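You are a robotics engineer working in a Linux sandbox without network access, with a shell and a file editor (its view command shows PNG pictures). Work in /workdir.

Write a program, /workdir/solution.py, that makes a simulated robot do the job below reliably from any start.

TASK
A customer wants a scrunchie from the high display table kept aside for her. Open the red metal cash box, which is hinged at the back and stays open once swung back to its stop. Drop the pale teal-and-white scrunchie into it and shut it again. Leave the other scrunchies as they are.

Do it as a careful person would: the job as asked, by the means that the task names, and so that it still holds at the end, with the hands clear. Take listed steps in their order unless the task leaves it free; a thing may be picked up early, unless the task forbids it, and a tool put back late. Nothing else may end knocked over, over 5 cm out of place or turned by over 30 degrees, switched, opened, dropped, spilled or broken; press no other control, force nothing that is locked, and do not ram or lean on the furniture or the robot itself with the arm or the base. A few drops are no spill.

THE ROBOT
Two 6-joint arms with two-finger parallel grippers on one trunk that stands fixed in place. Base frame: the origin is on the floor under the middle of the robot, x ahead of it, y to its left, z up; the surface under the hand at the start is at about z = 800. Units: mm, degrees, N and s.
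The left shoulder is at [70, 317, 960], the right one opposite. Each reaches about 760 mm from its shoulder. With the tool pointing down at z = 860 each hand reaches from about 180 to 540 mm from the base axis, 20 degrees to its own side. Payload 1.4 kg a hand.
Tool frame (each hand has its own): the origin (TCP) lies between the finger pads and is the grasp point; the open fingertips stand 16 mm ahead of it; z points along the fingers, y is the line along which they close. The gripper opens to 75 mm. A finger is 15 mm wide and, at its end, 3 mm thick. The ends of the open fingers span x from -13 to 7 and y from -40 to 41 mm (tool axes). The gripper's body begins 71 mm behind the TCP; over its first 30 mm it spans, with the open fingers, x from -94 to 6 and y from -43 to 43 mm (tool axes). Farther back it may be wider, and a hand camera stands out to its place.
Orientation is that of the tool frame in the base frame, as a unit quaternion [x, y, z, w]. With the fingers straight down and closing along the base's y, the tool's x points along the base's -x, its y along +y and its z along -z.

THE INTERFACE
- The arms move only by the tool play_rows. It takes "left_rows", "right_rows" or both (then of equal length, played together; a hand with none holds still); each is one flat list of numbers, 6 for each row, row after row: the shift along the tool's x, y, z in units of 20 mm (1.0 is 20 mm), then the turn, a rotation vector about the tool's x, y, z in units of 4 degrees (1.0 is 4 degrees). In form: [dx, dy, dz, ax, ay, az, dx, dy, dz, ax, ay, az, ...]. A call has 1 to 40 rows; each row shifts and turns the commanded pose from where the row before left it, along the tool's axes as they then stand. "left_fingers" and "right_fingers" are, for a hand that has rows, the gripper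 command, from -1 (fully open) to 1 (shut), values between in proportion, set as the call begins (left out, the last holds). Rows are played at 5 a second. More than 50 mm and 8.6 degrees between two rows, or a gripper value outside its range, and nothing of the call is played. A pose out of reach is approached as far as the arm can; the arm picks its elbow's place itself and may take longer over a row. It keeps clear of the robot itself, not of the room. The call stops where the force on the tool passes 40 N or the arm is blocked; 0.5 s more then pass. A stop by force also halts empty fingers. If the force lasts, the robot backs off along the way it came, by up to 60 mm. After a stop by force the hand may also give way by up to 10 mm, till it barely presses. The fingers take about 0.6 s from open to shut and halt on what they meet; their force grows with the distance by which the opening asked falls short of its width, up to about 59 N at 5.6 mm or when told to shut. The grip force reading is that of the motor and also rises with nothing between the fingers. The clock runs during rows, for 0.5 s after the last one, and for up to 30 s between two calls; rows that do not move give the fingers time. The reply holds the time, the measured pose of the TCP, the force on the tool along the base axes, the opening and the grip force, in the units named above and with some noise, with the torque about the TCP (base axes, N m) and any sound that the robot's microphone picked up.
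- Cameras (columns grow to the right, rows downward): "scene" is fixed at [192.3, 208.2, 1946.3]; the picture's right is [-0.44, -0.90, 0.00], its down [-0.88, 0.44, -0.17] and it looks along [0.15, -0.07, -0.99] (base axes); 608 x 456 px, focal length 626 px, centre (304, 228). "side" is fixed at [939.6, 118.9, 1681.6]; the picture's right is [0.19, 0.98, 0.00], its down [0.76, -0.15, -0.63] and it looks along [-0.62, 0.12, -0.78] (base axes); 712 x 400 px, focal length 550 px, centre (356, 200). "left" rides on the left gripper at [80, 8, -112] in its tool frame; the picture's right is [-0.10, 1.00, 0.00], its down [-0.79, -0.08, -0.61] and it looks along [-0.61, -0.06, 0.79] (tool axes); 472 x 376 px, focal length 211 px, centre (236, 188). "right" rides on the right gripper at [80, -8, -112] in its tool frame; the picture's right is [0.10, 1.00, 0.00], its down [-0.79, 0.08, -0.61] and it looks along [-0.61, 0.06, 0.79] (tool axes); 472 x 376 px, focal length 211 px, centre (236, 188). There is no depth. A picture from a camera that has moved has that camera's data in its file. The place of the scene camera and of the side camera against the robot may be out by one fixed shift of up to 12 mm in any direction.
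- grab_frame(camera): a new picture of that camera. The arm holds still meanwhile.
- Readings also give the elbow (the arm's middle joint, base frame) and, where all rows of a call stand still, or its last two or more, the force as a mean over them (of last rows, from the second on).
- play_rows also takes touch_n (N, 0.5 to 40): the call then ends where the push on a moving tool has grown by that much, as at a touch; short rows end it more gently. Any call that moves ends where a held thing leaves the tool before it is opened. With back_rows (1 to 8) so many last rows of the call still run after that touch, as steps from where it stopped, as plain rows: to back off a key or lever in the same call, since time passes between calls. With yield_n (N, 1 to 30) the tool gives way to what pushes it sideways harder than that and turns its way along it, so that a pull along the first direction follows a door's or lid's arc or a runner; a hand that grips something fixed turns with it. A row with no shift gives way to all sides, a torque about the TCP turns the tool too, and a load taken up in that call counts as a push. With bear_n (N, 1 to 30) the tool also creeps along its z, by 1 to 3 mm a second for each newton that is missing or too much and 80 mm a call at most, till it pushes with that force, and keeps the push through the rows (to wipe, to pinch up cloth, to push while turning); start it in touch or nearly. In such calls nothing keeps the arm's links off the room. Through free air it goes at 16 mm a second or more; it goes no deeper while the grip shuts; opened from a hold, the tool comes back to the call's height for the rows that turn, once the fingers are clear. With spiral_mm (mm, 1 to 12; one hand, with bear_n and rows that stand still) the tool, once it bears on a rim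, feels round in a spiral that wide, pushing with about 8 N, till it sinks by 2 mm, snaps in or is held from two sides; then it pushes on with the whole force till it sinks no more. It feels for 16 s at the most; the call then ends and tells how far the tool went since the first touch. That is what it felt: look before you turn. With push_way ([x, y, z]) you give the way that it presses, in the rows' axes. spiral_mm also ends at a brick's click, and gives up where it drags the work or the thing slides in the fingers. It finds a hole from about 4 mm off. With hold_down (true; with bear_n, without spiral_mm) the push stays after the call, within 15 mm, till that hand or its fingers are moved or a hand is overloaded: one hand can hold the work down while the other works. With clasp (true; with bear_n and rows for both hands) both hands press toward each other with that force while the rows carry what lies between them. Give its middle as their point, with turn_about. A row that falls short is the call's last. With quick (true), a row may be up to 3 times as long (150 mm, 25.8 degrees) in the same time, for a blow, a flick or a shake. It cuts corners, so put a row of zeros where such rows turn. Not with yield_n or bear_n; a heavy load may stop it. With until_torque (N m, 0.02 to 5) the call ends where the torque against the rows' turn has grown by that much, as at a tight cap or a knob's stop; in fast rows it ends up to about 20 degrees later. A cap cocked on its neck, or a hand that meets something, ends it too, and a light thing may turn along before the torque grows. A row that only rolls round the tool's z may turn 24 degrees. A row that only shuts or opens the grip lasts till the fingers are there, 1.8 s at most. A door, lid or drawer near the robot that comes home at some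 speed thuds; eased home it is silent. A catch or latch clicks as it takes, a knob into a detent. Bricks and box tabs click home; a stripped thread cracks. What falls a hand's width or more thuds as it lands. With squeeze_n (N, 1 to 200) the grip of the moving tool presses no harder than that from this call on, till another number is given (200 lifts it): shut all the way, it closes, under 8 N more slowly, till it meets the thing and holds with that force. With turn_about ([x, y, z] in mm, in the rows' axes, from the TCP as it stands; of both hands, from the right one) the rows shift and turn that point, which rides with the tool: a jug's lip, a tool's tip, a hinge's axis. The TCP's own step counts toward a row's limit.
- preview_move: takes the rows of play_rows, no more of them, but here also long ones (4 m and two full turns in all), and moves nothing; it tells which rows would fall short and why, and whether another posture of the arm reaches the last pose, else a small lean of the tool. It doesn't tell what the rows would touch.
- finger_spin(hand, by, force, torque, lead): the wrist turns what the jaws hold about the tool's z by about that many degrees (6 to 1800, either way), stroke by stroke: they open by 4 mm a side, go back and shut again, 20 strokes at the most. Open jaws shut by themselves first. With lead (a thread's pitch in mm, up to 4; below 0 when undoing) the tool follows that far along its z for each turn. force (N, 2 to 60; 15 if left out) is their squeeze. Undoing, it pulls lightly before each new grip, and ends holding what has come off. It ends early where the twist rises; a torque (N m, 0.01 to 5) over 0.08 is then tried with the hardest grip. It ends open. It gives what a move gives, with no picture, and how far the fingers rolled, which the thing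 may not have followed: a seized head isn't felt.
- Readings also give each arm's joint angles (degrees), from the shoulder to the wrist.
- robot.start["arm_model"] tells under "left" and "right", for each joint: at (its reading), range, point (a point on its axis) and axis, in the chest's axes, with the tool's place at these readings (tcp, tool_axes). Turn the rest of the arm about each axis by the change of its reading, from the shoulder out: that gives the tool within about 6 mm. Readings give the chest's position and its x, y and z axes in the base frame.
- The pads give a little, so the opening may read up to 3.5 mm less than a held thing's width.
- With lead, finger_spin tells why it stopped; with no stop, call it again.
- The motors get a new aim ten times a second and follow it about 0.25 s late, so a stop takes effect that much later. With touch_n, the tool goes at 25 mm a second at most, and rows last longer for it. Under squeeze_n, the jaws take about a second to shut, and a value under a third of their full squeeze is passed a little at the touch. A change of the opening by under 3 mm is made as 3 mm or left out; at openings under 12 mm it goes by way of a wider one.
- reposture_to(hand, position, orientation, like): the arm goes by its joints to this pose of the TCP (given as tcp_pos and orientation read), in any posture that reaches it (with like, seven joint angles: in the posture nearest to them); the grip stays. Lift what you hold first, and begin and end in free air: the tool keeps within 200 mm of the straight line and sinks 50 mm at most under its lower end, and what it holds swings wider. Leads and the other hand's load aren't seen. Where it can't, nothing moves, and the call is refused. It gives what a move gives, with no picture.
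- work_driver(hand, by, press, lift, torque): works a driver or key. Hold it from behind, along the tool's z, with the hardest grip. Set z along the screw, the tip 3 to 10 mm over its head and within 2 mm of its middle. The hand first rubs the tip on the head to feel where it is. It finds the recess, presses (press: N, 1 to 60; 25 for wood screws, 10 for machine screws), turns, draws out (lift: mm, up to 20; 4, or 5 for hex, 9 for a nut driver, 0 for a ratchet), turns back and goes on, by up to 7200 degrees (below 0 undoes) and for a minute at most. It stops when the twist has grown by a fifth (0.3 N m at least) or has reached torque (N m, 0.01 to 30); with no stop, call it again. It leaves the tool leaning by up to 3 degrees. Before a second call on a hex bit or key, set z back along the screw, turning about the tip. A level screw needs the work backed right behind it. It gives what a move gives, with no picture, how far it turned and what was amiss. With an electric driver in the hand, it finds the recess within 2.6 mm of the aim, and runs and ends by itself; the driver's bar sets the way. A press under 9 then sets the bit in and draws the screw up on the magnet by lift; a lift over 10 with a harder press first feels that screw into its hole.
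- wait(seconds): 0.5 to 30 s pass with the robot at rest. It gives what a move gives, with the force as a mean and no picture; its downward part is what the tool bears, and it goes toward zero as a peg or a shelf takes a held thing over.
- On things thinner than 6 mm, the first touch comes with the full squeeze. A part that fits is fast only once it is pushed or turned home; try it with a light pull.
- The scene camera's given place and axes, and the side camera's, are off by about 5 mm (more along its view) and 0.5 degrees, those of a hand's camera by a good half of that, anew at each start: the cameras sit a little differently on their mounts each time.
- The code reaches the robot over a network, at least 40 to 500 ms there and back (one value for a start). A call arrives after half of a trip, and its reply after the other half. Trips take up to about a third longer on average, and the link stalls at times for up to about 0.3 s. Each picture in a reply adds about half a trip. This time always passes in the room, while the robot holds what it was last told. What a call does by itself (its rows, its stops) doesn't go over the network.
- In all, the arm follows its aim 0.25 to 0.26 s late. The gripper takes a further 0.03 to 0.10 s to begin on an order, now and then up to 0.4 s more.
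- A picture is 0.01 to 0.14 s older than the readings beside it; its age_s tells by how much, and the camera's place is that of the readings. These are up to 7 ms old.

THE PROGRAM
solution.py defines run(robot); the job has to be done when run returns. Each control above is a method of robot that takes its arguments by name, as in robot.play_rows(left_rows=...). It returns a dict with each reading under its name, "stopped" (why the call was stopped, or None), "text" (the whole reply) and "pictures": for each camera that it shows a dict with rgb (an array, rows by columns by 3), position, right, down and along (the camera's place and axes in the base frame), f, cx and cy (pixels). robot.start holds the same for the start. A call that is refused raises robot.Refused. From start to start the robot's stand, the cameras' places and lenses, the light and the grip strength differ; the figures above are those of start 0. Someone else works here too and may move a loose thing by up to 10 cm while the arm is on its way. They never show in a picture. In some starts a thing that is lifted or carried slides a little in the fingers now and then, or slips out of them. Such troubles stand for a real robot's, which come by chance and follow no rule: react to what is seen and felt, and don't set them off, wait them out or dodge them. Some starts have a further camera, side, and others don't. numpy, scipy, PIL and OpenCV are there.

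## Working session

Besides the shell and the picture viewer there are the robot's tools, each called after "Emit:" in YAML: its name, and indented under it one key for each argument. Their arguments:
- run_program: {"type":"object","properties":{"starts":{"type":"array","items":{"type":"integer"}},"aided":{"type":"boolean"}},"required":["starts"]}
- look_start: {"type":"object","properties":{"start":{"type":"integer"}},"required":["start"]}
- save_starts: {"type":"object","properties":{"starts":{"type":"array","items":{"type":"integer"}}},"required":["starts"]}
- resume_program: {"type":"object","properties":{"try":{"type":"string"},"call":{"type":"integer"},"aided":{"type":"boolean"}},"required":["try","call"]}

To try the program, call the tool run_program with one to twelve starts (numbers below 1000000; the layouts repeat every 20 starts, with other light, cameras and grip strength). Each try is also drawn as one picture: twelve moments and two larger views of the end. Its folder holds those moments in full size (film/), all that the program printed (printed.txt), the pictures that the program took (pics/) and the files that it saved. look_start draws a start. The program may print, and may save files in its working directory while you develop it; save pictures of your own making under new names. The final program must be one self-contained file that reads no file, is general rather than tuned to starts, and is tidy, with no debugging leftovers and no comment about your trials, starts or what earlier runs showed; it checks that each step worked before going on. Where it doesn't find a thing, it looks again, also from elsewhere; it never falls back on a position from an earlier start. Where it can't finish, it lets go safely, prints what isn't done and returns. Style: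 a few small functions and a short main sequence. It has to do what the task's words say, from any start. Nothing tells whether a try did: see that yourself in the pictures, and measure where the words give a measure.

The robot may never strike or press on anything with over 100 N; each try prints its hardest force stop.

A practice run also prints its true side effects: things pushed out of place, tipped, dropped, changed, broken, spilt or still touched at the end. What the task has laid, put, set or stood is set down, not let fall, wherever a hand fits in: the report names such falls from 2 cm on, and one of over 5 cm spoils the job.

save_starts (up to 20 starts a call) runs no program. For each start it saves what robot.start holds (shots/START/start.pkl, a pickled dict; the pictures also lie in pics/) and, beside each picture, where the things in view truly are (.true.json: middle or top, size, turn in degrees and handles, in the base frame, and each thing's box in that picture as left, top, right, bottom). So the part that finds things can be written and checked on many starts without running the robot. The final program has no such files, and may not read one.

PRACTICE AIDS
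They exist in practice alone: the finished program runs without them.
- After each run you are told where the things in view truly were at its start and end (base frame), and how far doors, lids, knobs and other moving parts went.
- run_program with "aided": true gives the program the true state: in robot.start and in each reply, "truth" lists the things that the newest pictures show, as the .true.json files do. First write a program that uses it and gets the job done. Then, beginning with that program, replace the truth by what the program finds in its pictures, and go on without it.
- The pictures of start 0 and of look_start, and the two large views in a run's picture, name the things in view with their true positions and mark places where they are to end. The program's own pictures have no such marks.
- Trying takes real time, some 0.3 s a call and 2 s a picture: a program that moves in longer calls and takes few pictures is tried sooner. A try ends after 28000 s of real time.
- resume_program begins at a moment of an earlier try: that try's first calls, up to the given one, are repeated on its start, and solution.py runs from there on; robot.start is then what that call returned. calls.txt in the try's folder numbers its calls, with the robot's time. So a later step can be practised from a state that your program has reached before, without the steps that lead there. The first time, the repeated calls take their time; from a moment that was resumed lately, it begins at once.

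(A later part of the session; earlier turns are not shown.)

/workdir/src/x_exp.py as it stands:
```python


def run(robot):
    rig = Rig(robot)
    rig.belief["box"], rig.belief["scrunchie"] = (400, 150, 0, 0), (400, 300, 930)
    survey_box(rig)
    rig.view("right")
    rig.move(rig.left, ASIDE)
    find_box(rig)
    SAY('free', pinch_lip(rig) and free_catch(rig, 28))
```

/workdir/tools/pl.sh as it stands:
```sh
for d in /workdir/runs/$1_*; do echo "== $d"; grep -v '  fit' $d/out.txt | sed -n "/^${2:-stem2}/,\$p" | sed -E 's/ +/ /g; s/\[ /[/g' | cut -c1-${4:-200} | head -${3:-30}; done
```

Emit:
run_program:
  starts: [5,1,0]
  aided: true

```text
start 5: the program ran to its end; ended at 35 s after 22 calls; force stops 0; side effects: none; picture: runs/049_start5/film.png
truly, at the start (base frame, mm): scrunchie middle [461.0, 438.0, 971.0], turned -10.0 degrees; cash box middle [422.0, 208.0, 826.0], turned -79.0 degrees; zip pouch middle [467.0, -201.0, 857.0], turned 100.0 degrees; shoe riser middle [479.0, -443.0, 828.0], turned 100.0 degrees; sneaker middle [480.0, -448.0, 904.0], turned 94.0 degrees; scrunchie middle [423.0, 467.0, 943.0], turned -110.0 degrees; scrunchie middle [454.0, 566.0, 943.0], turned -160.0 degrees; quilted handbag middle [449.0, -10.0, 880.0], turned 100.0 degrees; woven shoulder bag middle [401.0, -24.0, 1072.0], turned 100.0 degrees; pedestal tray middle [486.0, 498.0, 873.0], turned 100.0 degrees; scrunchie middle [491.0, 528.0, 971.0], turned -60.0 degrees; sneaker middle [620.0, -436.0, 848.0], turned 92.0 degrees; visor middle [654.0, -157.0, 836.0], turned 96.0 degrees; sweater on a hanger middle [121.0, 907.0, 941.0], turned 86.0 degrees; scrunchie middle [523.0, 434.0, 943.0], turned 100.0 degrees; sweater on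 a hanger middle [75.0, 910.0, 941.0], turned 86.0 degrees
truly, at the end (base frame, mm): scrunchie middle [461.0, 438.0, 971.0], turned -10.0 degrees; cash box middle [445.0, 211.0, 827.0], turned -79.0 degrees; cash box lid middle [442.0, 210.0, 876.0], turned to -0.0 degrees (shut 0.0, open 105.0); zip pouch middle [467.0, -201.0, 857.0], turned 100.0 degrees; quilted handbag middle [449.0, -11.0, 880.0], turned 100.0 degrees; shoe riser middle [479.0, -443.0, 828.0], turned 100.0 degrees; sneaker middle [480.0, -448.0, 904.0], turned 94.0 degrees; woven shoulder bag middle [401.0, -24.0, 1072.0], turned 100.0 degrees; scrunchie middle [423.0, 467.0, 943.0], turned -110.0 degrees; scrunchie middle [523.0, 434.0, 943.0], turned 100.0 degrees; pedestal tray middle [486.0, 498.0, 873.0], turned 100.0 degrees; sneaker middle [620.0, -436.0, 848.0], turned 92.0 degrees; scrunchie middle [491.0, 528.0, 971.0], turned -60.0 degrees; sunglasses middle [598.0, 454.0, 826.0], turned 82.0 degrees; visor middle [654.0, -157.0, 836.0], turned 96.0 degrees; scrunchie middle [550.0, 530.0, 943.0], turned 150.0 degrees
truly, parts that move: cash box lid turns from 0 (shut) to 105 (open) degrees: -0 at the start, -0 to 0.1 on the way, -0 at the end

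start 1: the program ran to its end; ended at 78 s after 39 calls; force stops 0; side effects: float box lid was changed; float box lid is still touched; picture: runs/049_start1/film.png
truly, at the start (base frame, mm): scrunchie middle [497.0, 473.0, 971.0], turned -10.0 degrees; cash box middle [457.0, 243.0, 826.0], turned -79.0 degrees; shoe riser middle [515.0, -407.0, 828.0], turned 100.0 degrees; sneaker middle [516.0, -412.0, 904.0], turned 94.0 degrees; zip pouch middle [503.0, -165.0, 857.0], turned 100.0 degrees; sneaker middle [656.0, -400.0, 848.0], turned 92.0 degrees; scrunchie middle [458.0, 502.0, 943.0], turned -110.0 degrees; scrunchie middle [489.0, 601.0, 943.0], turned -160.0 degrees; sweater on a hanger middle [156.0, 942.0, 941.0], turned 86.0 degrees; sweater on a hanger middle [111.0, 945.0, 941.0], turned 86.0 degrees; quilted handbag middle [484.0, 25.0, 880.0], turned 100.0 degrees; sweater on a hanger middle [65.0, 949.0, 941.0], turned 86.0 degrees; visor middle [689.0, -121.0, 836.0], turned 96.0 degrees; woven shoulder bag middle [436.0, 11.0, 1072.0], turned 100.0 degrees; pedestal tray middle [521.0, 534.0, 873.0], turned 100.0 degrees; scrunchie middle [526.0, 563.0, 971.0], turned -60.0 degrees
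truly, at the end (base frame, mm): scrunchie middle [497.0, 473.0, 971.0], turned -10.0 degrees; cash box middle [455.0, 238.0, 827.0], turned -80.0 degrees; cash box lid middle [464.0, 240.0, 904.0], turned to 18.7 degrees (shut 0.0, open 105.0); quilted handbag middle [485.0, 21.0, 880.0], turned 101.0 degrees; woven shoulder bag middle [436.0, 11.0, 1072.0], turned 100.0 degrees; scrunchie middle [458.0, 502.0, 943.0], turned -110.0 degrees; scrunchie middle [558.0, 469.0, 943.0], turned 100.0 degrees; pedestal tray middle [521.0, 534.0, 873.0], turned 100.0 degrees; zip pouch middle [503.0, -165.0, 857.0], turned 100.0 degrees; sneaker middle [516.0, -412.0, 904.0], turned 94.0 degrees; shoe riser middle [515.0, -407.0, 828.0], turned 100.0 degrees; scrunchie middle [526.0, 563.0, 971.0], turned -60.0 degrees; scrunchie middle [489.0, 601.0, 943.0], turned -160.0 degrees; scrunchie middle [585.0, 565.0, 943.0], turned 150.0 degrees; sunglasses middle [633.0, 490.0, 826.0], turned 82.0 degrees; trucker cap middle [485.0, 47.0, 1292.0], turned 110.0 degrees
truly, parts that move: cash box lid turns from 0 (shut) to 105 (open) degrees: -0 at the start, -0 to 21.1 on the way, 18.7 at the end

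start 0: the program ran to its end; ended at 94 s after 48 calls; force stops 0; side effects: none; picture: runs/049_start0/film.png
truly, at the start (base frame, mm): scrunchie middle [426.0, 403.0, 971.0], turned -10.0 degrees; cash box middle [386.0, 172.0, 826.0], turned -79.0 degrees; zip pouch middle [432.0, -236.0, 857.0], turned 100.0 degrees; shoe riser middle [444.0, -478.0, 828.0], turned 100.0 degrees; sneaker middle [445.0, -483.0, 904.0], turned 94.0 degrees; scrunchie middle [387.0, 432.0, 943.0], turned -110.0 degrees; scrunchie middle [418.0, 531.0, 943.0], turned -160.0 degrees; quilted handbag middle [414.0, -46.0, 880.0], turned 100.0 degrees; woven shoulder bag middle [365.0, -59.0, 1072.0], turned 100.0 degrees; pedestal tray middle [451.0, 463.0, 873.0], turned 100.0 degrees; scrunchie middle [456.0, 492.0, 971.0], turned -60.0 degrees; visor middle [618.0, -192.0, 836.0], turned 96.0 degrees; sneaker middle [585.0, -471.0, 848.0], turned 92.0 degrees; sweater on a hanger middle [85.0, 871.0, 941.0], turned 86.0 degrees; sweater on a hanger middle [40.0, 875.0, 941.0], turned 86.0 degrees; scrunchie middle [488.0, 398.0, 943.0], turned 100.0 degrees
truly, at the end (base frame, mm): scrunchie middle [426.0, 403.0, 971.0], turned -10.0 degrees; cash box middle [434.0, 178.0, 827.0], turned -87.0 degrees; cash box lid middle [432.0, 177.0, 876.0], turned to -0.0 degrees (shut 0.0, open 105.0); quilted handbag middle [416.0, -55.0, 880.0], turned 100.0 degrees; woven shoulder bag middle [365.0, -59.0, 1072.0], turned 100.0 degrees; zip pouch middle [432.0, -237.0, 857.0], turned 100.0 degrees; scrunchie middle [387.0, 432.0, 943.0], turned -110.0 degrees; scrunchie middle [488.0, 398.0, 943.0], turned 100.0 degrees; pedestal tray middle [451.0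, 463.0, 873.0], turned 100.0 degrees; sneaker middle [445.0, -483.0, 904.0], turned 94.0 degrees; shoe riser middle [444.0, -478.0, 828.0], turned 100.0 degrees; scrunchie middle [456.0, 492.0, 971.0], turned -60.0 degrees; sunglasses middle [563.0, 419.0, 826.0], turned 82.0 degrees; scrunchie middle [514.0, 495.0, 943.0], turned 150.0 degrees; scrunchie middle [418.0, 531.0, 943.0], turned -160.0 degrees; trucker cap middle [414.0, -24.0, 1292.0], turned 110.0 degrees
truly, parts that move: cash box lid turns from 0 (shut) to 105 (open) degrees: -0 at the start, -0 to 0.2 on the way, -0 at the end
```

```bash
cd /workdir; sh tools/pl.sh 049 'stem3' 60 170 | sed -E 's/ w[0-9.]+//g; s/ h-?[0-9]+p/ p/g'
```

```text
== /workdir/runs/049_start0
stem3 l [-90.7 -0.1 52.8] F[-7.3 0.8 -0.7] p63 r [-76.7 3.5 13. ] F[-10. -3.8 4.4] p14 box [56.5 -4. 24.5] -1.0 10 lid 0.0
pull 10 7.0 46 l [-96.3 -1.6 53.1] F[8.7 -0.8 -6.1] p65 r [-76.4 3.1 12.8] F[-9.1 -1.3 3.8] p14 box [56.3 -4. 25.5] -1.0 10 lid 0.1
pull 15 8.1 58 l [-98.5 -2.3 53. ] F[20.4 -1.6 -5.9] p65 r [-75.9 2.4 12.6] F[-14.5 -3.7 5.2] p13 box [56.3 -4. 25.5] -1.0 10 lid 0.1
pull 19 9.2 69 l [-100.3 -3.1 52.8] F[25.4 -2.1 -7.1] p65 r [-75.4 2. 12.5] F[-16.8 -2.6 4.1] p13 box [55.3 -3.9 25.3] 0.0 10 lid 0.1
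pull 20 10.3 71 l [-101. -3.4 55. ] F[25.3 -1. -7.8] p65 r [-75.2 1.8 12.3] F[-18.9 -3.4 4.7] p13 box [54.7 -3.9 28.2] 0.0 9 lid 0.1
pull 21 10.3 74 l [-101.2 -3.7 55.2] F[24.9 -0.5 -9.5] p65 r [-75.1 1.7 12.3] F[-19.1 -2.2 4.4] p13 box [54.7 -3.9 28.2] 0.0 9 lid 0.1
pull 22 11.4 77 l [-102.1 -4.4 57.4] F[25.2 -0.4 -9.3] p64 r [-74.8 1.5 12.2] F[-19.4 -3.1 4.1] p13 box [54.9 -5. 31.3] 0.0 9 lid 0.1
pull 23 11.4 80 l [-102.9 -5.8 59. ] F[25.9 0.5 -10.7] p64 r [-74.7 1.6 12.1] F[-20.9 -4.6 6.8] p13 box [54.4 -6. 33.3] 0.0 9 lid 0.1
pull 24 11.4 83 l [-103.3 -6.4 60.3] F[23.7 1.2 -10. ] p64 r [-74.5 1.3 11.8] F[-22.5 -4.8 6.6] p13 box [53.7 -8. 35.2] 0.0 9 lid 0.1
pull 25 12.5 86 l [-104.4 -7.5 64.8] F[26.2 -0.3 -9.5] p64 r [-74.3 1.2 11.9] F[-23.2 -5.7 5.9] p13 box [52.4 -10. 40. ] -1.0 9 lid 0.2
pull 26 12.5 89 l [-112.9 -8.4 67.5] F[24.6 -0. -8.7] p65 r [-74.2 0.7 11.9] F[-24.2 -5.1 6.2] p13 box [49.9 -12.9 49.7] -2.0 4 lid 0.2
pull end l [-99.4 -6.7 64.4] F[6.9 -4.4 -2.3] p63 r [-82.1 7.8 14.5] F[-2.8 -0.5 -0.5] p13 box [51.2 -10.5 29.6] -2.0 13 lid 0.1
pull back l [-102.4 -4.6 62.9] F[3.4 -0.7 -4.6] p64 r [-116.8 -8. 17.4] F[3.7 1.8 -3.3] p14 box [48.7 -9. 28.1] -4.0 13 lid 0.1
 ! 47 stopped in row 1 (left hand): the held thing left the tool; the commanded pose is now the measured o
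foot 0.6697351 [16.7]
free True
== /workdir/runs/049_start1
stem3 l [-92.4 0.2 52.7] F[-2.4 0.5 -5.2] p61 r [-75.4 3.3 13.5] F[-6.6 -0.5 3.9] p14 box [2.2 0.1 14.7] 0.0 10 lid 0.1
pull 10 7.0 48 l [-98.3 -0.2 51.4] F[10.1 -0.5 -6.8] p63 r [-72.6 0.9 13.7] F[-8.2 -0.2 4.1] p14 box [1.3 0.3 14.5] 0.0 10 lid 0.1
pull 15 8.1 61 l [-100.1 -0. 51. ] F[20.8 -0.4 -7.3] p62 r [-71.9 0.3 13.3] F[-13.4 -2.7 5.4] p14 box [0.3 0.5 14.3] 0.0 10 lid 0.1
pull 19 9.2 73 l [-101.6 -0.2 51.3] F[23.7 -0.8 -8.4] p62 r [-71.3 -0.1 13.4] F[-16.7 -2.6 5.3] p13 box [0.1 0.5 15.3] 0.0 10 lid 0.1
pull 20 10.3 75 l [-102.1 -0.7 53.2] F[24.5 0.3 -8.7] p62 r [-71. -0.1 13.2] F[-18.7 -4.6 6.1] p13 box [-0.5 0.5 18.3] 1.0 9 lid 0.1
pull 21 10.3 79 l [-102.7 -1. 54.1] F[26. -0. -9.] p62 r [-70.9 -0.2 13.3] F[-19.1 -4.2 5. ] p13 box [-0.7 0.5 19.2] 1.0 9 lid 0.1
pull 22 11.4 81 l [-103.8 -2.1 56.2] F[24.7 1.1 -9.4] p62 r [-70.6 -0.5 13.1] F[-19.3 -3. 6.2] p13 box [-0.6 -1.7 22.3] 1.0 9 lid 0.1
pull 23 11.4 84 l [-110.5 -1.9 58. ] F[24.7 0.1 -8.4] p63 r [-70.4 -0.7 12.9] F[-19.6 -2.2 5.5] p13 box [-2.6 -0.5 28. ] 0.0 5 lid 0.1
pull 24 11.4 87 l [-129.8 -1.9 75.2] F[19.5 1.1 -1. ] p63 r [-70.3 -1.3 11.4] F[-20.2 -2.8 5.2] p13 box [1.7 -3.4 29.9] 0.0 22 lid 21.1
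pull end l [-100.2 -4.7 81.8] F[7. -1.2 -1.9] p57 r [-75.3 2.9 15. ] F[-5.4 -5. 1.2] p13 box [5.9 -5.2 2.2] -1.0 0 lid 19.5
pull back l [-105.6 -4.5 80.1] F[6.4 -1.6 -1.9] p58 r [-109.1 -12.4 16. ] F[3.3 3.3 -2.6] p14 box [1. -4.3 1.2] -1.0 0 lid 19.0
foot 0.1841428 [20.4]
free False
== /workdir/runs/049_start5
```

```bash
cd /workdir; cp src/c_job_v7.py src/c_job.py; for d in runs/02[2-9]_* runs/03[0-4]_* runs/03[78]_*; do n=$(grep -c '^pull' $d/out.txt 2>/dev/null); [ "$n" -gt 2 ] && { echo "== $d"; grep '^pull [0-9]' $d/out.txt | sed -E 's/ +/ /g; s/\[ /[/g; s/ w[0-9.]+//g; s/ M\[[^]]*\]//g' | tail -3 | cut -c1-175; }; done | grep -v 'XXXX' | head -70
```

```text
== runs/023_start3
pull 0 0.5 l [-91.3 -0.4 47.6] F[0.9 0.3 -5. ] r [-85.9 -86.7 1.8] F[-5.5 -1.9 2.2] box [1. -0.2 1. ] 0.0 0 lid 0.0
pull 1 1.5 l [-92.2 -1.3 49.1] F[4.8 -1.5 -9.7] r [-85.7 -81.9 1.8] F[-6.3 -1.9 3.6] box [0. 0. 1.] 0.0 0 lid 0.4
pull 2 10.0 l [-91.5 -2.1 59.3] F[4.7 0.9 -5.9] r [-84.2 -77.8 1.6] F[-8.5 -2. 5.2] box [0.2 1. 1. ] 1.0 0 lid 3.8
== runs/024_start1
pull 7 4.3 l [-101.7 16. 69.3] F[16.9 8.2 -21.7] r [-80.2 -62.5 18.8] F[-20. -9.7 12.5] box [-9.4 36.9 13. ] 9.0 5 lid 0.1
pull 8 4.8 l [-101.8 17.6 74.3] F[17.6 10.5 -22.3] r [-78.9 -59.6 21.8] F[-22. -10.9 13.5] box [-11.6 42.3 16. ] 11.0 7 lid 0.1
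pull 9 5.2 l [-102.4 18.9 79.7] F[18.4 12.7 -24. ] r [-77.6 -57. 24.9] F[-24.9 -12.1 15.3] box [-13. 46.6 19. ] 12.0 8 lid 0.1
== runs/024_start4
pull 7 4.4 l [-98.9 15.4 69.5] F[18. 8. -22.9] r [-78.3 -65. 17.6] F[-20.9 -10. 12.6] box [-5.1 35.7 7. ] 8.0 3 lid 0.1
pull 8 4.0 l [-99. 16.2 73.6] F[20.6 9.6 -22.9] r [-76.6 -62.7 20.4] F[-22.7 -10.4 14.1] box [-6.3 40. 10. ] 10.0 5 lid 0.1
pull 9 5.0 l [-99. 17.2 78.8] F[21.4 12.4 -23.4] r [-74.8 -60.3 24. ] F[-25.7 -11.4 15.2] box [-7.5 44.3 14. ] 12.0 6 lid 0.1
== runs/024_start5
pull 9 2.3 l [-102.7 14.3 69.7] F[7.5 5.2 -13.1] r [-89.2 -63.7 9.1] F[-14.5 -6.1 7. ] box [-13.7 40.3 12. ] 14.0 6 lid 0.1
pull 10 4.2 l [-104.2 16.7 74.1] F[9.6 7.1 -14.4] r [-88. -59.1 10. ] F[-15.3 -5.7 9.3] box [-15.5 46.8 15. ] 16.0 7 lid 0.2
pull 11 16.7 l [-110.8 -3.1 90.7] F[0.1 3. -0.2] r [-86.9 -58.7 9.8] F[-1.6 -0.3 1.3] box [-16.4 46.9 7. ] 19.0 5 lid -0.0
== runs/024_start6
pull 3 3.5 l [-89.5 8.2 57.9] F[10.2 -0.1 -14.6] r [-86.4 -73.9 3.8] F[-12.3 -3.1 7.3] box [3.7 17.6 3. ] 5.0 2 lid 0.1
pull 4 7.2 l [-90.6 8.6 65.3] F[11.3 1.7 -12.8] r [-83.9 -73.2 2.1] F[-15.3 -3.2 8.1] box [3.3 20.8 1. ] 7.0 0 lid 4.5
pull 5 10.1 l [-88. 6.8 75.6] F[9.5 1.6 -8. ] r [-78.7 -75.5 -0. ] F[-14.8 -4.4 8.2] box [3.7 22.7 1. ] 9.0 0 lid 8.2
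== runs/025_start1
pull 18 l [-83.9 -6.6 57.3] F[12.5 -0.9 -12.6] h-2p51 r [-73.4 -75.4 -2.3] F[-14.1 -1.3 10.8] h34p22 box [11.2 0.2 4. ] 1.0 2 lid 0.2
pull 21 l [-82.9 -7.7 57.9] F[14.4 0.3 -14.4] h-3p50 r [-71.5 -76.1 -2.7] F[-15.8 -1.2 12.4] h33p22 box [12.2 0.1 4. ] 1.0 3 lid 0.2
pull 24 l [-106.6 -32.2 65.9] F[-0.7 0.5 0.7] h-16p54 r [-25.5 -121.6 1.6] F[0.4 0.6 0.3] h20p19 box [38.6 0.8 1. ] 12.0 0 lid -0.0
== runs/025_start5
pull 12 l [-80. -5.3 55.2] F[8.5 0.9 -9.3] h-1p50 r [-80.5 -62.7 7.7] F[-12.1 -1. 8.2] h36p20 box [12.5 1.6 3. ] 1.0 1 lid 0.1
pull 15 l [-77.1 -7.7 58.3] F[10.7 1.6 -12. ] h-1p49 r [-77.6 -65.1 7.4] F[-13.1 -1.7 10.1] h35p20 box [15.1 -0.9 5. ] 2.0 2 lid 0.2
pull 18 l [-92.5 -39.6 69.6] F[-0.1 0.1 -0.1] h-15p51 r [-41.8 -98.4 12.8] F[0. 0.2 -0.3] h25p18 box [42.8 -5.3 1. ] 9.0 0 lid -0.0
== runs/025_start6
pull 9 l [-81.2 0.9 52.1] F[6.9 1.7 -5.4] h1p50 r [-84.3 -64.3 2.7] F[-11. -1.2 7.4] h37p21 box [13.6 6.4 1. ] 2.0 0 lid 0.1
pull 12 l [-78.4 -2.7 55.5] F[9.1 0.9 -9.5] h1p49 r [-80.2 -66.4 2.7] F[-12.1 0.6 7.9] h36p21 box [15.3 5. 2. ] 3.0 1 lid 0.1
pull 15 l [-91.5 -30.6 65.7] F[0. 0.6 0.6] h-12p51 r [-52.1 -92.2 5.7] F[-0.4 0.4 -0.7] h27p20 box [33.2 2.4 1. ] 11.0 0 lid -0.0
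== runs/026_start1
pull 12 l [-85.1 -0.8 51.6] F[7.6 0.9 -5.4] h0p47 r [-84.9 -51.7 -0.8] F[-12.5 -3.9 12.7] h36p20 box [8.5 2.6 1. ] -1.0 0 lid 0.1
pull 15 l [-85.3 -1.2 52.4] F[9.1 0.4 -5.5] h0p47 r [-84.3 -51.9 -1.7] F[-12.7 -2.5 14.3] h36p20 box [9.5 2.5 1. ] -1.0 0 lid 0.1
pull 18 l [-85.2 0.3 51.1] F[2.4 -2. -3.6] h1p47 r [-86. -46.7 3.5] F[-3.3 -1.5 0.9] h37p19 box [8.5 2.6 1. ] -1.0 0 lid -0.0
== runs/026_start6
pull 18 l [-87.5 2.8 51.6] F[11.4 2. -8.6] h1p47 r [-88.7 -53.7 -5.5] F[-16.9 -3.1 19.2] h36p20 box [8. 8.5 1. ] 3.0 0 lid 0.1
pull 21 l [-89.9 2.3 53. ] F[12.9 0.6 -16.2] h1p47 r [-88.7 -54.7 -6.6] F[-20.1 -5.4 21.4] h36p21 box [6.2 9.9 2. ] 4.0 1 lid 0.1
pull 24 l [-97.2 -12.8 63.5] F[-1. 0.8 0.5] h-5p48 r [-72.6 -55.5 2.7] F[1.5 0.5 -1.1] h34p18 box [22.6 0.2 1. ] 13.0 0 lid -0.0
== runs/027_start1
pull 5 l [-102.4 -5.1 54.6] F[6.5 0.1 -7.2] h-0p52 r [-72.1 -14.6 -9.9] F[-4.3 -0.6 0. ] h14p13 box [-5.3 2.4 18.3] -1.0 15 lid 0.1
pull 8 l [-105.3 -5.2 54.6] F[6.8 0.9 -9.6] h-0p53 r [-69.2 -20.2 -13.4] F[-6.7 -0.8 1.4] h13p14 box [-7.6 1.8 18.9] 0.0 15 lid 0.1
pull 11 l [-104.6 -5. 52.2] F[1.1 -0.4 -2.8] h0p53 r [-72.7 -16.4 -14.6] F[-0.1 -0.4 -0.1] h14p14 box [-8.4 2. 17.7] 0.0 14 lid 0.1
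== runs/034_start1
== runs/037_start1
pull 28 0.78 11.7 l [-97.7 2.2 59.3] F[7.8 0.5 -6. ] h2p54 r [-74.7 -11.9 22.8] F[-15.4 -0.9 8.7] h17p22 box [-10.5 7.1 9.3] 2.0 7 lid 0.1
pull 30 0.79 12.2 l [-97.7 2.6 59.8] F[6.8 1.7 -4.5] h2p54 r [-74.8 -11.6 22.9] F[-17.1 -4.6 8.8] h17p22 box [-10.3 8. 10.3] 2.0 7 lid 0.1
pull 32 0.81 11.9 l [-98. 4.4 59.5] F[3.9 1.7 -6. ] h2p54 r [-75. -11.5 22.9] F[-16.6 -4.3 9.7] h17p22 box [-10.9 10.2 10.3] 3.0 7 lid 0.1
== runs/038_start1
pull 22 14.9 77 l [-101.8 4. 58.6] F[23. -1.1 -12.7] h3p55 r [-72.5 -14.6 21.4] F[-17.7 -2. 6.9] h16p22 box [-13.2 9.5 10.1] 3.0 8 lid 0.1
pull 24 15.6 84 l [-103.3 6.7 62.2] F[22.2 2.4 -11.4] h4p55 r [-71.9 -14.8 21.3] F[-18.2 2.3 5.7] h16p22 box [-13.6 14.6 15.1] 4.0 8 lid 0.1
pull 26 15.5 0 l [-146.3 14.3 58.7] F[-2.6 2.3 -1.7] h6p63 r [-68.5 -18.1 24.5] F[-2.8 -3.5 1.1] h16p21 box [-8.7 24.1 0.4] 13.0 0 lid -0.0
```

```bash
cd /workdir; ls; ls src tools; cat mk.sh mkx.sh; wc -l src/*.py; cat src/a_see.py
```

```text
body.py
head.py
lib0.py
mk.sh
mkx.sh
pics
runs
shots
solution.py
src
start0
tools
view
src:
a_see.py
b_move.py
c_job.py
c_job_v1.py
c_job_v2.py
c_job_v3.py
c_job_v4.py
c_job_v5.py
c_job_v6.py
c_job_v7.py
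x_exp.py
x_fric.py
x_open.py
z_dev.py

tools:
an.py
ba.py
boss.py
cap.py
coll.py
common.py
dv.py
fing.py
fr.py
front.py
g.py
guard.py
jo.py
jo2.py
kin.py
mm.py
mom.py
mont.py
o.sh
p10.py
p11.py
p12.py
p13.py
p14.py
p15.py
p16.py
p17.py
p18.py
p19.py
p2.py
p20.py
p3.py
p4.py
p5.py
p6.py
p7.py
p8.py
p9.py
pathchk.py
pl.sh
pm.py
reach.py
replay.py
shape.py
shape2.py
steps.py
stiff.py
stiff2.py
sum.py
t1.py
t2.py
t3.py
t4.py
t5.py
u1.py
u10.py
u11.py
u2.py
u3.py
u4.py
u5.py
u6.py
u7.py
u8.py
u9.py
cd /workdir/src; cat a_see.py b_move.py c_job.py z_dev.py > ../solution.py; python3 -c "import ast;ast.parse(open('../solution.py').read())"
cd /workdir/src; cat a_see.py b_move.py c_job.py x_exp.py z_dev.py > ../solution.py; python3 -c "import ast;ast.parse(open('../solution.py').read())"
   337 src/a_see.py
   116 src/b_move.py
   467 src/c_job.py
   204 src/c_job_v1.py
   207 src/c_job_v2.py
   397 src/c_job_v3.py
   432 src/c_job_v4.py
   470 src/c_job_v5.py
   465 src/c_job_v6.py
   467 src/c_job_v7.py
    10 src/x_exp.py
    24 src/x_fric.py
    10 src/x_open.py
    48 src/z_dev.py
  3654 total
"""Open the red cash box, put the teal scrunchie into it and shut it again.

Lengths are in mm, angles in degrees and poses are 4 x 4 matrices. The box's own frame has its
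origin under its middle, x toward the hinge, y to the left and z up.
"""
import copy

import cv2
import numpy as np
from numpy.linalg import inv, norm
from scipy.spatial import ConvexHull
from scipy.spatial.transform import Rotation


# ---------------------------------------------------------------- geometry

def pose(shift=(0, 0, 0), turn=(0, 0, 0)):
    matrix = np.eye(4)
    matrix[:3, :3] = cv2.Rodrigues(np.radians(np.array(turn, float)))[0]
    matrix[:3, 3] = shift
    return matrix


def apply(matrix, points):
    return np.asarray(points, float) @ matrix[:3, :3].T + matrix[:3, 3]


def turn_about(point, turn):
    return pose(point, turn) @ pose(np.negative(point))


def turn_of(matrix):
    return Rotation.from_matrix(matrix[:3, :3]).as_rotvec(degrees=True)


def hand_pose(place, heading, pitch, roll=0, point=(0, 0, 0)):
    """The pose that puts a point of the tool at a place, pointing `pitch` below the horizon."""
    return (pose(place, (0, 0, heading)) @ pose(turn=(0, 90 + pitch, 0))
            @ pose(turn=(0, 0, roll)) @ pose(-np.array(point)))


class Solid:
    """A convex shape, given by its corners."""

    def __init__(self, corners):
        hull = ConvexHull(corners)
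        self.planes = hull.equations
        pairs = [(f, g, np.delete(hull.simplices[f], k)) for f, others in enumerate(hull.neighbors)
                 for k, g in enumerate(others) if f < g]
        self.faces = np.array([(f, g) for f, g, _ in pairs])
        self.ends = hull.points[[ends for _, _, ends in pairs]]

    def hit(self, eye, rays):
        """Which of the rays from the eye meet the shape."""
        slope = rays @ self.planes[:, :3].T + 1e-12
        reach = -(self.planes @ np.append(eye, 1)) / slope
        return np.where(slope < 0, reach, 0).max(-1) < np.where(slope > 0, reach, np.inf).min(-1)

    def outline(self, eye, step):
        """Points on the outline as seen from the eye, each with the way out of the shape."""
        facing = (self.planes @ np.append(eye, 1) > 0)[self.faces]
        points, outs = [], []
        for edge in np.flatnonzero(facing[:, 0] != facing[:, 1]):
            a, b = self.ends[edge]
            count = int(norm(b - a) / step + 0.7)
            out = np.cross(a - eye, b - a)
            out *= np.sign(out @ self.planes[self.faces[edge], :3].sum(0)) / norm(out)
            points += [a + (b - a) * (k + 0.5) / count for k in range(count)]
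            outs += [out] * count
        return np.reshape(points, (-1, 3)), np.reshape(outs, (-1, 3))


def shell(*levels):
    """A shape from level rectangles with cut corners: (height, half depth, half width, cut)."""
    return Solid([(sx * (depth - cx), sy * (width - cy), z) for z, depth, width, cut in levels
                  for sx in (-1, 1) for sy in (-1, 1) for cx, cy in ((cut, 0), (0, cut))])


def fingers(opening):
    """Tip and root of both fingers, in the tool frame."""
    waist = [(-26.5, 0, -14.5), (8, 0, -14.5), (8, 6.3, -14.5)]
    tip = [(-1.7, 0, 15.6), (-9.7, 0, 9.3), (-20.9, 0, -5.8), (8, 0, 15), (8, 0.9, 14.5), (8, 3.7, 0)]
    root = [(-41.2, 0, -37.5), (-51, 0, -53.2), (8, 0, -53.2), (8, 22.5, -53.2)]
    return [Solid((np.array(waist + piece) + (0, opening / 2, 0)) * (1, side, 1))
            for side in (1, -1) for piece in (tip, root)]


BODY = shell((0, 75.7, 115.8, 1.3), (53, 83.2, 125, 5.4))
LID = shell((53, 83.2, 125, 5.4), (76, 81.8, 122.9, 6), (81.4, 73.4, 110.4, 4))
LIP = Solid([(x, y, z) for x in (-89, -82) for y in (-35, 35) for z in (57, 65)])
LOCK = Solid([(x, 11 * np.cos(a), 31.7 + 11 * np.sin(a)) for a in np.arange(20) * np.pi / 10
              for x in (-81, -83)])
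HINGE = np.array([84.5, 0, 54])
HEEL = np.array([75.7, 0, 0])
LID_STOP = 105
SCRUNCHIE = Solid([(r * np.cos(a), r * np.sin(a), z) for a in np.arange(20) * np.pi / 10
                   for r, z in ((34, -14), (44, -5), (44, 5), (34, 14))])
PALM = Solid([(x, y, z) for x in (-94, 16) for y in (-62, 62) for z in (-100, -53)])
CAMERA = Solid([(x, y, z) for x in (-80, 105) for y in (-34, 34) for z in (-170, -95)])
TABLE = 800


# ---------------------------------------------------------------- what is known

class Belief:
    """Best values and joint spread of where the things are and how far the robot's data are off."""

    SPREAD = {"box": (300, 300, 4, 40), "lid": (1,), "tilt": (0.05,),
              "scrunchie": (300, 300, 100), "ruffle": (2,),
              "scene": (8, 8, 10, 0.5, 0.5, 0.5), "side": (8, 8, 10, 0.5, 0.5, 0.5),
              **{hand + part: spread for hand in ("left", "right") for part, spread in (
                  ("", (3, 3, 3, 0.3, 0.3, 0.3)), (" arm", (4, 4, 4, 1.2, 1.2, 1.2)),
                  (" wrist", (3, 3, 3, 2.5, 2.5, 2.5)))}}

    def __init__(self):
        ends = np.cumsum([len(spread) for spread in self.SPREAD.values()])
        self.index = {name: np.arange(end - len(spread), end)
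                      for (name, spread), end in zip(self.SPREAD.items(), ends)}
        self.values = np.zeros(ends[-1])
        self.cov = np.diag(np.concatenate(list(self.SPREAD.values())) ** 2.0)

    def __getitem__(self, name):
        return self.values[self.index[name]]

    def __setitem__(self, name, value):
        self.values[self.index[name]] = value

    def copy(self):
        twin = copy.copy(self)
        twin.values, twin.cov = self.values.copy(), self.cov.copy()
        return twin

    def loosen(self, name, spread):
        self.cov[self.index[name], self.index[name]] += np.square(spread)

    def reset(self, name, value, spread):
        self[name] = value
        self.cov[self.index[name], :] = self.cov[:, self.index[name]] = 0
        self.loosen(name, spread)

    def fitted(self, prior, misfit, names, scale):
        """Robust Gauss-Newton steps from here that weigh `misfit` (pixels) against the prior."""
        result, firmness = self.copy(), inv(prior.cov)
        for _ in range(3):
            error = misfit(result)
            slopes = np.zeros((len(error), len(self.values)))
            for i in np.concatenate([self.index[name] for name in names]):
                result.values[i] += 0.01
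                slopes[:, i] = (misfit(result) - error) / 0.01
                result.values[i] -= 0.01
            weights = min(1, 40 / len(error)) / (scale ** 2 + error ** 2)
            result.cov = inv(firmness + slopes.T * weights @ slopes)
            result.values -= result.cov @ (slopes.T @ (weights * error)
                                           + firmness @ (result.values - prior.values))
        return result

    def spot(self):
        x, y, z, heading = self["box"]
        return pose((x, y, TABLE + z), (0, 0, heading))

    def box(self):
        return self.spot() @ turn_about(HEEL, (0, self["tilt"][0], 0))

    def lid(self, angle=None):
        angle = self["lid"][0] if angle is None else angle
        return self.box() @ turn_about(HINGE, (0, angle, 0))

    def scrunchie(self):
        return pose(self["scrunchie"]) @ np.diag([1 + self["ruffle"][0] / 100] * 3 + [1])

    def errors(self, hand):
        """The two poses between which a read tool pose is put to give the true one."""
        arm, wrist, middle = self[hand + " arm"], self[hand + " wrist"], np.array([380, 200, 900])
        return pose(middle + arm[:3], arm[3:]) @ pose(-middle), pose(wrist[:3], wrist[3:])

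    def true(self, hand, read):
        arm, wrist = self.errors(hand)
        return arm @ read @ wrist

    def read(self, hand, true):
        arm, wrist = self.errors(hand)
        return inv(arm) @ true @ inv(wrist)


# ---------------------------------------------------------------- seeing

def redness(rgb):
    r, g, b = np.moveaxis(np.log(rgb + 12), -1, 0)
    return np.clip((r - g - abs(g - b) - 0.1) / 0.5, 0, 1)


def plainness(rgb):
    return 1 - redness(rgb)


def tealness(rgb):
    r, g, b = np.moveaxis(np.log(rgb + 25), -1, 0)
    return np.clip((g - r) / 0.1, 0, 1) * np.clip((g - b + 0.07) / 0.06, 0, 1) * (rgb[..., 1] > 45)


def paleness(rgb):
    r, g, b = np.moveaxis(np.log(rgb + 25), -1, 0)
    return np.clip((np.minimum(g, b) - r + 0.42) / 0.35, 0, 1) * np.clip((rgb[..., 1] - 30) / 40, 0, 1)


def darkness(rgb):
    return np.clip(5 - np.log(rgb.max(-1) + 25), 0, 1)


def camera_pose(picture):
    matrix = pose(picture["position"])
    axes = np.transpose([picture[axis] for axis in ("right", "down", "along")])
    matrix[:3, :3] = Rotation.from_matrix(axes).as_matrix()
    return matrix


class View:
    """A picture, and how things would show in it for a given belief."""

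    def __init__(self, name, picture, arm=None, other=None):
        self.name, self.rgb = name, picture["rgb"].astype(np.float32)
        self.focal, self.centre = picture["f"], np.array([picture["cx"], picture["cy"]]) - 0.5
        self.read, self.arm = camera_pose(picture), arm
        self.unknowns, self.gripper = [name], []
        if arm:
            self.unknowns += [name + " arm", name + " wrist"]
            self.gripper = [(solid, self.tool) for solid in fingers(arm.width) + [PALM]]
        if other:
            self.gripper += [(solid, lambda belief: belief.true(other.side, other.read))
                             for solid in fingers(other.width) + [PALM, CAMERA]]

    def tool(self, belief):
        return belief.true(self.name, self.read @ inv(self.arm.mount))

    def camera(self, belief):
        given = self.tool(belief) @ self.arm.mount if self.arm else self.read
        return given @ pose(belief[self.name][:3], belief[self.name][3:])

    def pixels(self, belief, frame, points):
        seen = apply(inv(self.camera(belief)) @ frame(belief), points)
        return self.centre + self.focal * seen[:, :2] / np.maximum(seen[:, 2:], 1)

    def shade(self, belief, frame, points, colour):
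        """How much of a colour shows at these points, from 0 to 1."""
        at = self.pixels(belief, frame, points).astype(np.float32)
        return colour(cv2.remap(self.rgb, at[None], None, cv2.INTER_LINEAR)).mean()

    def covered(self, belief, parts, pixels):
        rays = np.insert((pixels - self.centre) / self.focal, 2, 1, axis=-1)
        hit = np.zeros(pixels.shape[:-1], bool)
        for solid, frame in parts:
            eye = inv(frame(belief)) @ self.camera(belief)
            hit |= solid.hit(eye[:3, 3], rays @ eye[:3, :3].T)
        return hit

    def outline(self, belief, parts, blockers):
        """For each part, the points of the common outline that are in plain view, with normals."""
        found = []
        for part in parts:
            solid, frame = part
            eye = (inv(frame(belief)) @ self.camera(belief))[:3, 3]
            points, outs = solid.outline(eye, max(2, 3 * norm(eye) / self.focal))
            at = self.pixels(belief, frame, points)
            normals = self.pixels(belief, frame, points + outs * 0.1) - at
            normals /= norm(normals, axis=1)[:, None] + 1e-9
            keep = np.all((at > 5) & (at < np.array(self.rgb.shape[1::-1]) - 6), axis=1)
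            others = [other for other in parts if other is not part] + blockers
            for margin, hiders in ((3, others), (0.3, others), (-3, blockers)):
                keep &= ~self.covered(belief, hiders, at + margin * normals)
            found.append((frame, points[keep], normals[keep]))
        return found

    def edges(self, colour, at, normals, reach):
        """Where the colour ends along each normal, in pixels from `at`; NaN where it does not."""
        steps = np.arange(-reach - 3, reach + 3.1, 0.5)
        grid = (at[:, None] + steps[:, None] * normals[:, None]).astype(np.float32)
        line = cv2.remap(self.rgb, grid, None, cv2.INTER_LINEAR, borderMode=cv2.BORDER_REPLICATE)
        shade = colour(line)
        drop = (shade[:, :-12] + shade[:, 2:-10] - shade[:, 10:-2] - shade[:, 12:]) / 2
        best = drop.argmax(1)
        window = line[np.arange(len(at))[:, None], best[:, None] + np.arange(13)]
        inside, outside = window[:, :3].mean(1)[:, None], window[:, 10:].mean(1)[:, None]
        share = (((window[:, 2:11] - outside) * (inside - outside)).sum(2)
                 / (((inside - outside) ** 2).sum(2) + 1e-6))
        offset = steps[best + 2] - 0.25 + np.clip(share, 0, 1).sum(1) / 2
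        return np.where(drop.max(1) > 0.3, offset, np.nan)

    def search(self, belief, parts, colour, reach):
        """Slides the parts' shadow over the picture; gives the best score (0 to 1) and shift."""
        cell = 4
        shade = cv2.resize(colour(self.rgb), None, fx=1 / cell, fy=1 / cell,
                           interpolation=cv2.INTER_AREA) * 2 - 1
        grid = np.moveaxis(np.indices(shade.shape)[::-1], 0, -1) * cell + (cell - 1) / 2
        shade[self.covered(belief, self.gripper, grid)] = 0
        shadow = self.covered(belief, parts, grid).astype(np.float32)
        border = cv2.dilate(shadow, np.ones((5, 5))) - shadow
        if not shadow.any() or not border.any():
            return 0, np.zeros(2)
        pad = int(reach / cell)
        scores = cv2.matchTemplate(np.pad(shade, pad),
                                   shadow / shadow.sum() - border / border.sum(), cv2.TM_CCORR)
        _, score, _, where = cv2.minMaxLoc(scores)
        return score / 2, (np.array(where) - pad) * cell

    def fit(self, prior, parts, colour, names, shift=(0, 0), reaches=(12, 7, 4, 3), grain=0.6, hiders=()):
        """Lays the parts' outline on the colour's edges; gives the belief and the share that fits."""
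        blockers = [part for part in (*self.gripper, *hiders) if part not in parts]
        belief, share = prior, 0
        for reach in reaches:
            outline = self.outline(belief, parts, blockers)
            normals = np.concatenate([n for _, _, n in outline])

            def place(guess):
                return np.concatenate([self.pixels(guess, frame, p) for frame, p, _ in outline])

            if len(normals) < 12:
                return prior, 0
            at = place(belief) + shift
            offsets = self.edges(colour, at, normals, reach)
            good = np.isfinite(offsets)
            if good.sum() < 10:
                return prior, 0

            def misfit(guess):
                return (((place(guess) - at) * normals).sum(1) - offsets)[good]

            if np.any(shift):
                belief = belief.fitted(prior, lambda guess: (place(guess) - at).ravel(),
                                       names + self.unknowns, 5)
            belief = belief.fitted(prior, misfit, names + self.unknowns, max(grain, reach / 5))
            share, shift = np.sum(abs(misfit(belief)) < 2.5 * grain) / len(good), (0, 0)
        return belief, share


BOX_PARTS = [(BODY, Belief.box), (LID, Belief.lid), (LIP, Belief.lid)]
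LOCK_PARTS = [(LOCK, Belief.box)]
SCRUNCHIE_PARTS = [(SCRUNCHIE, Belief.scrunchie)]
```

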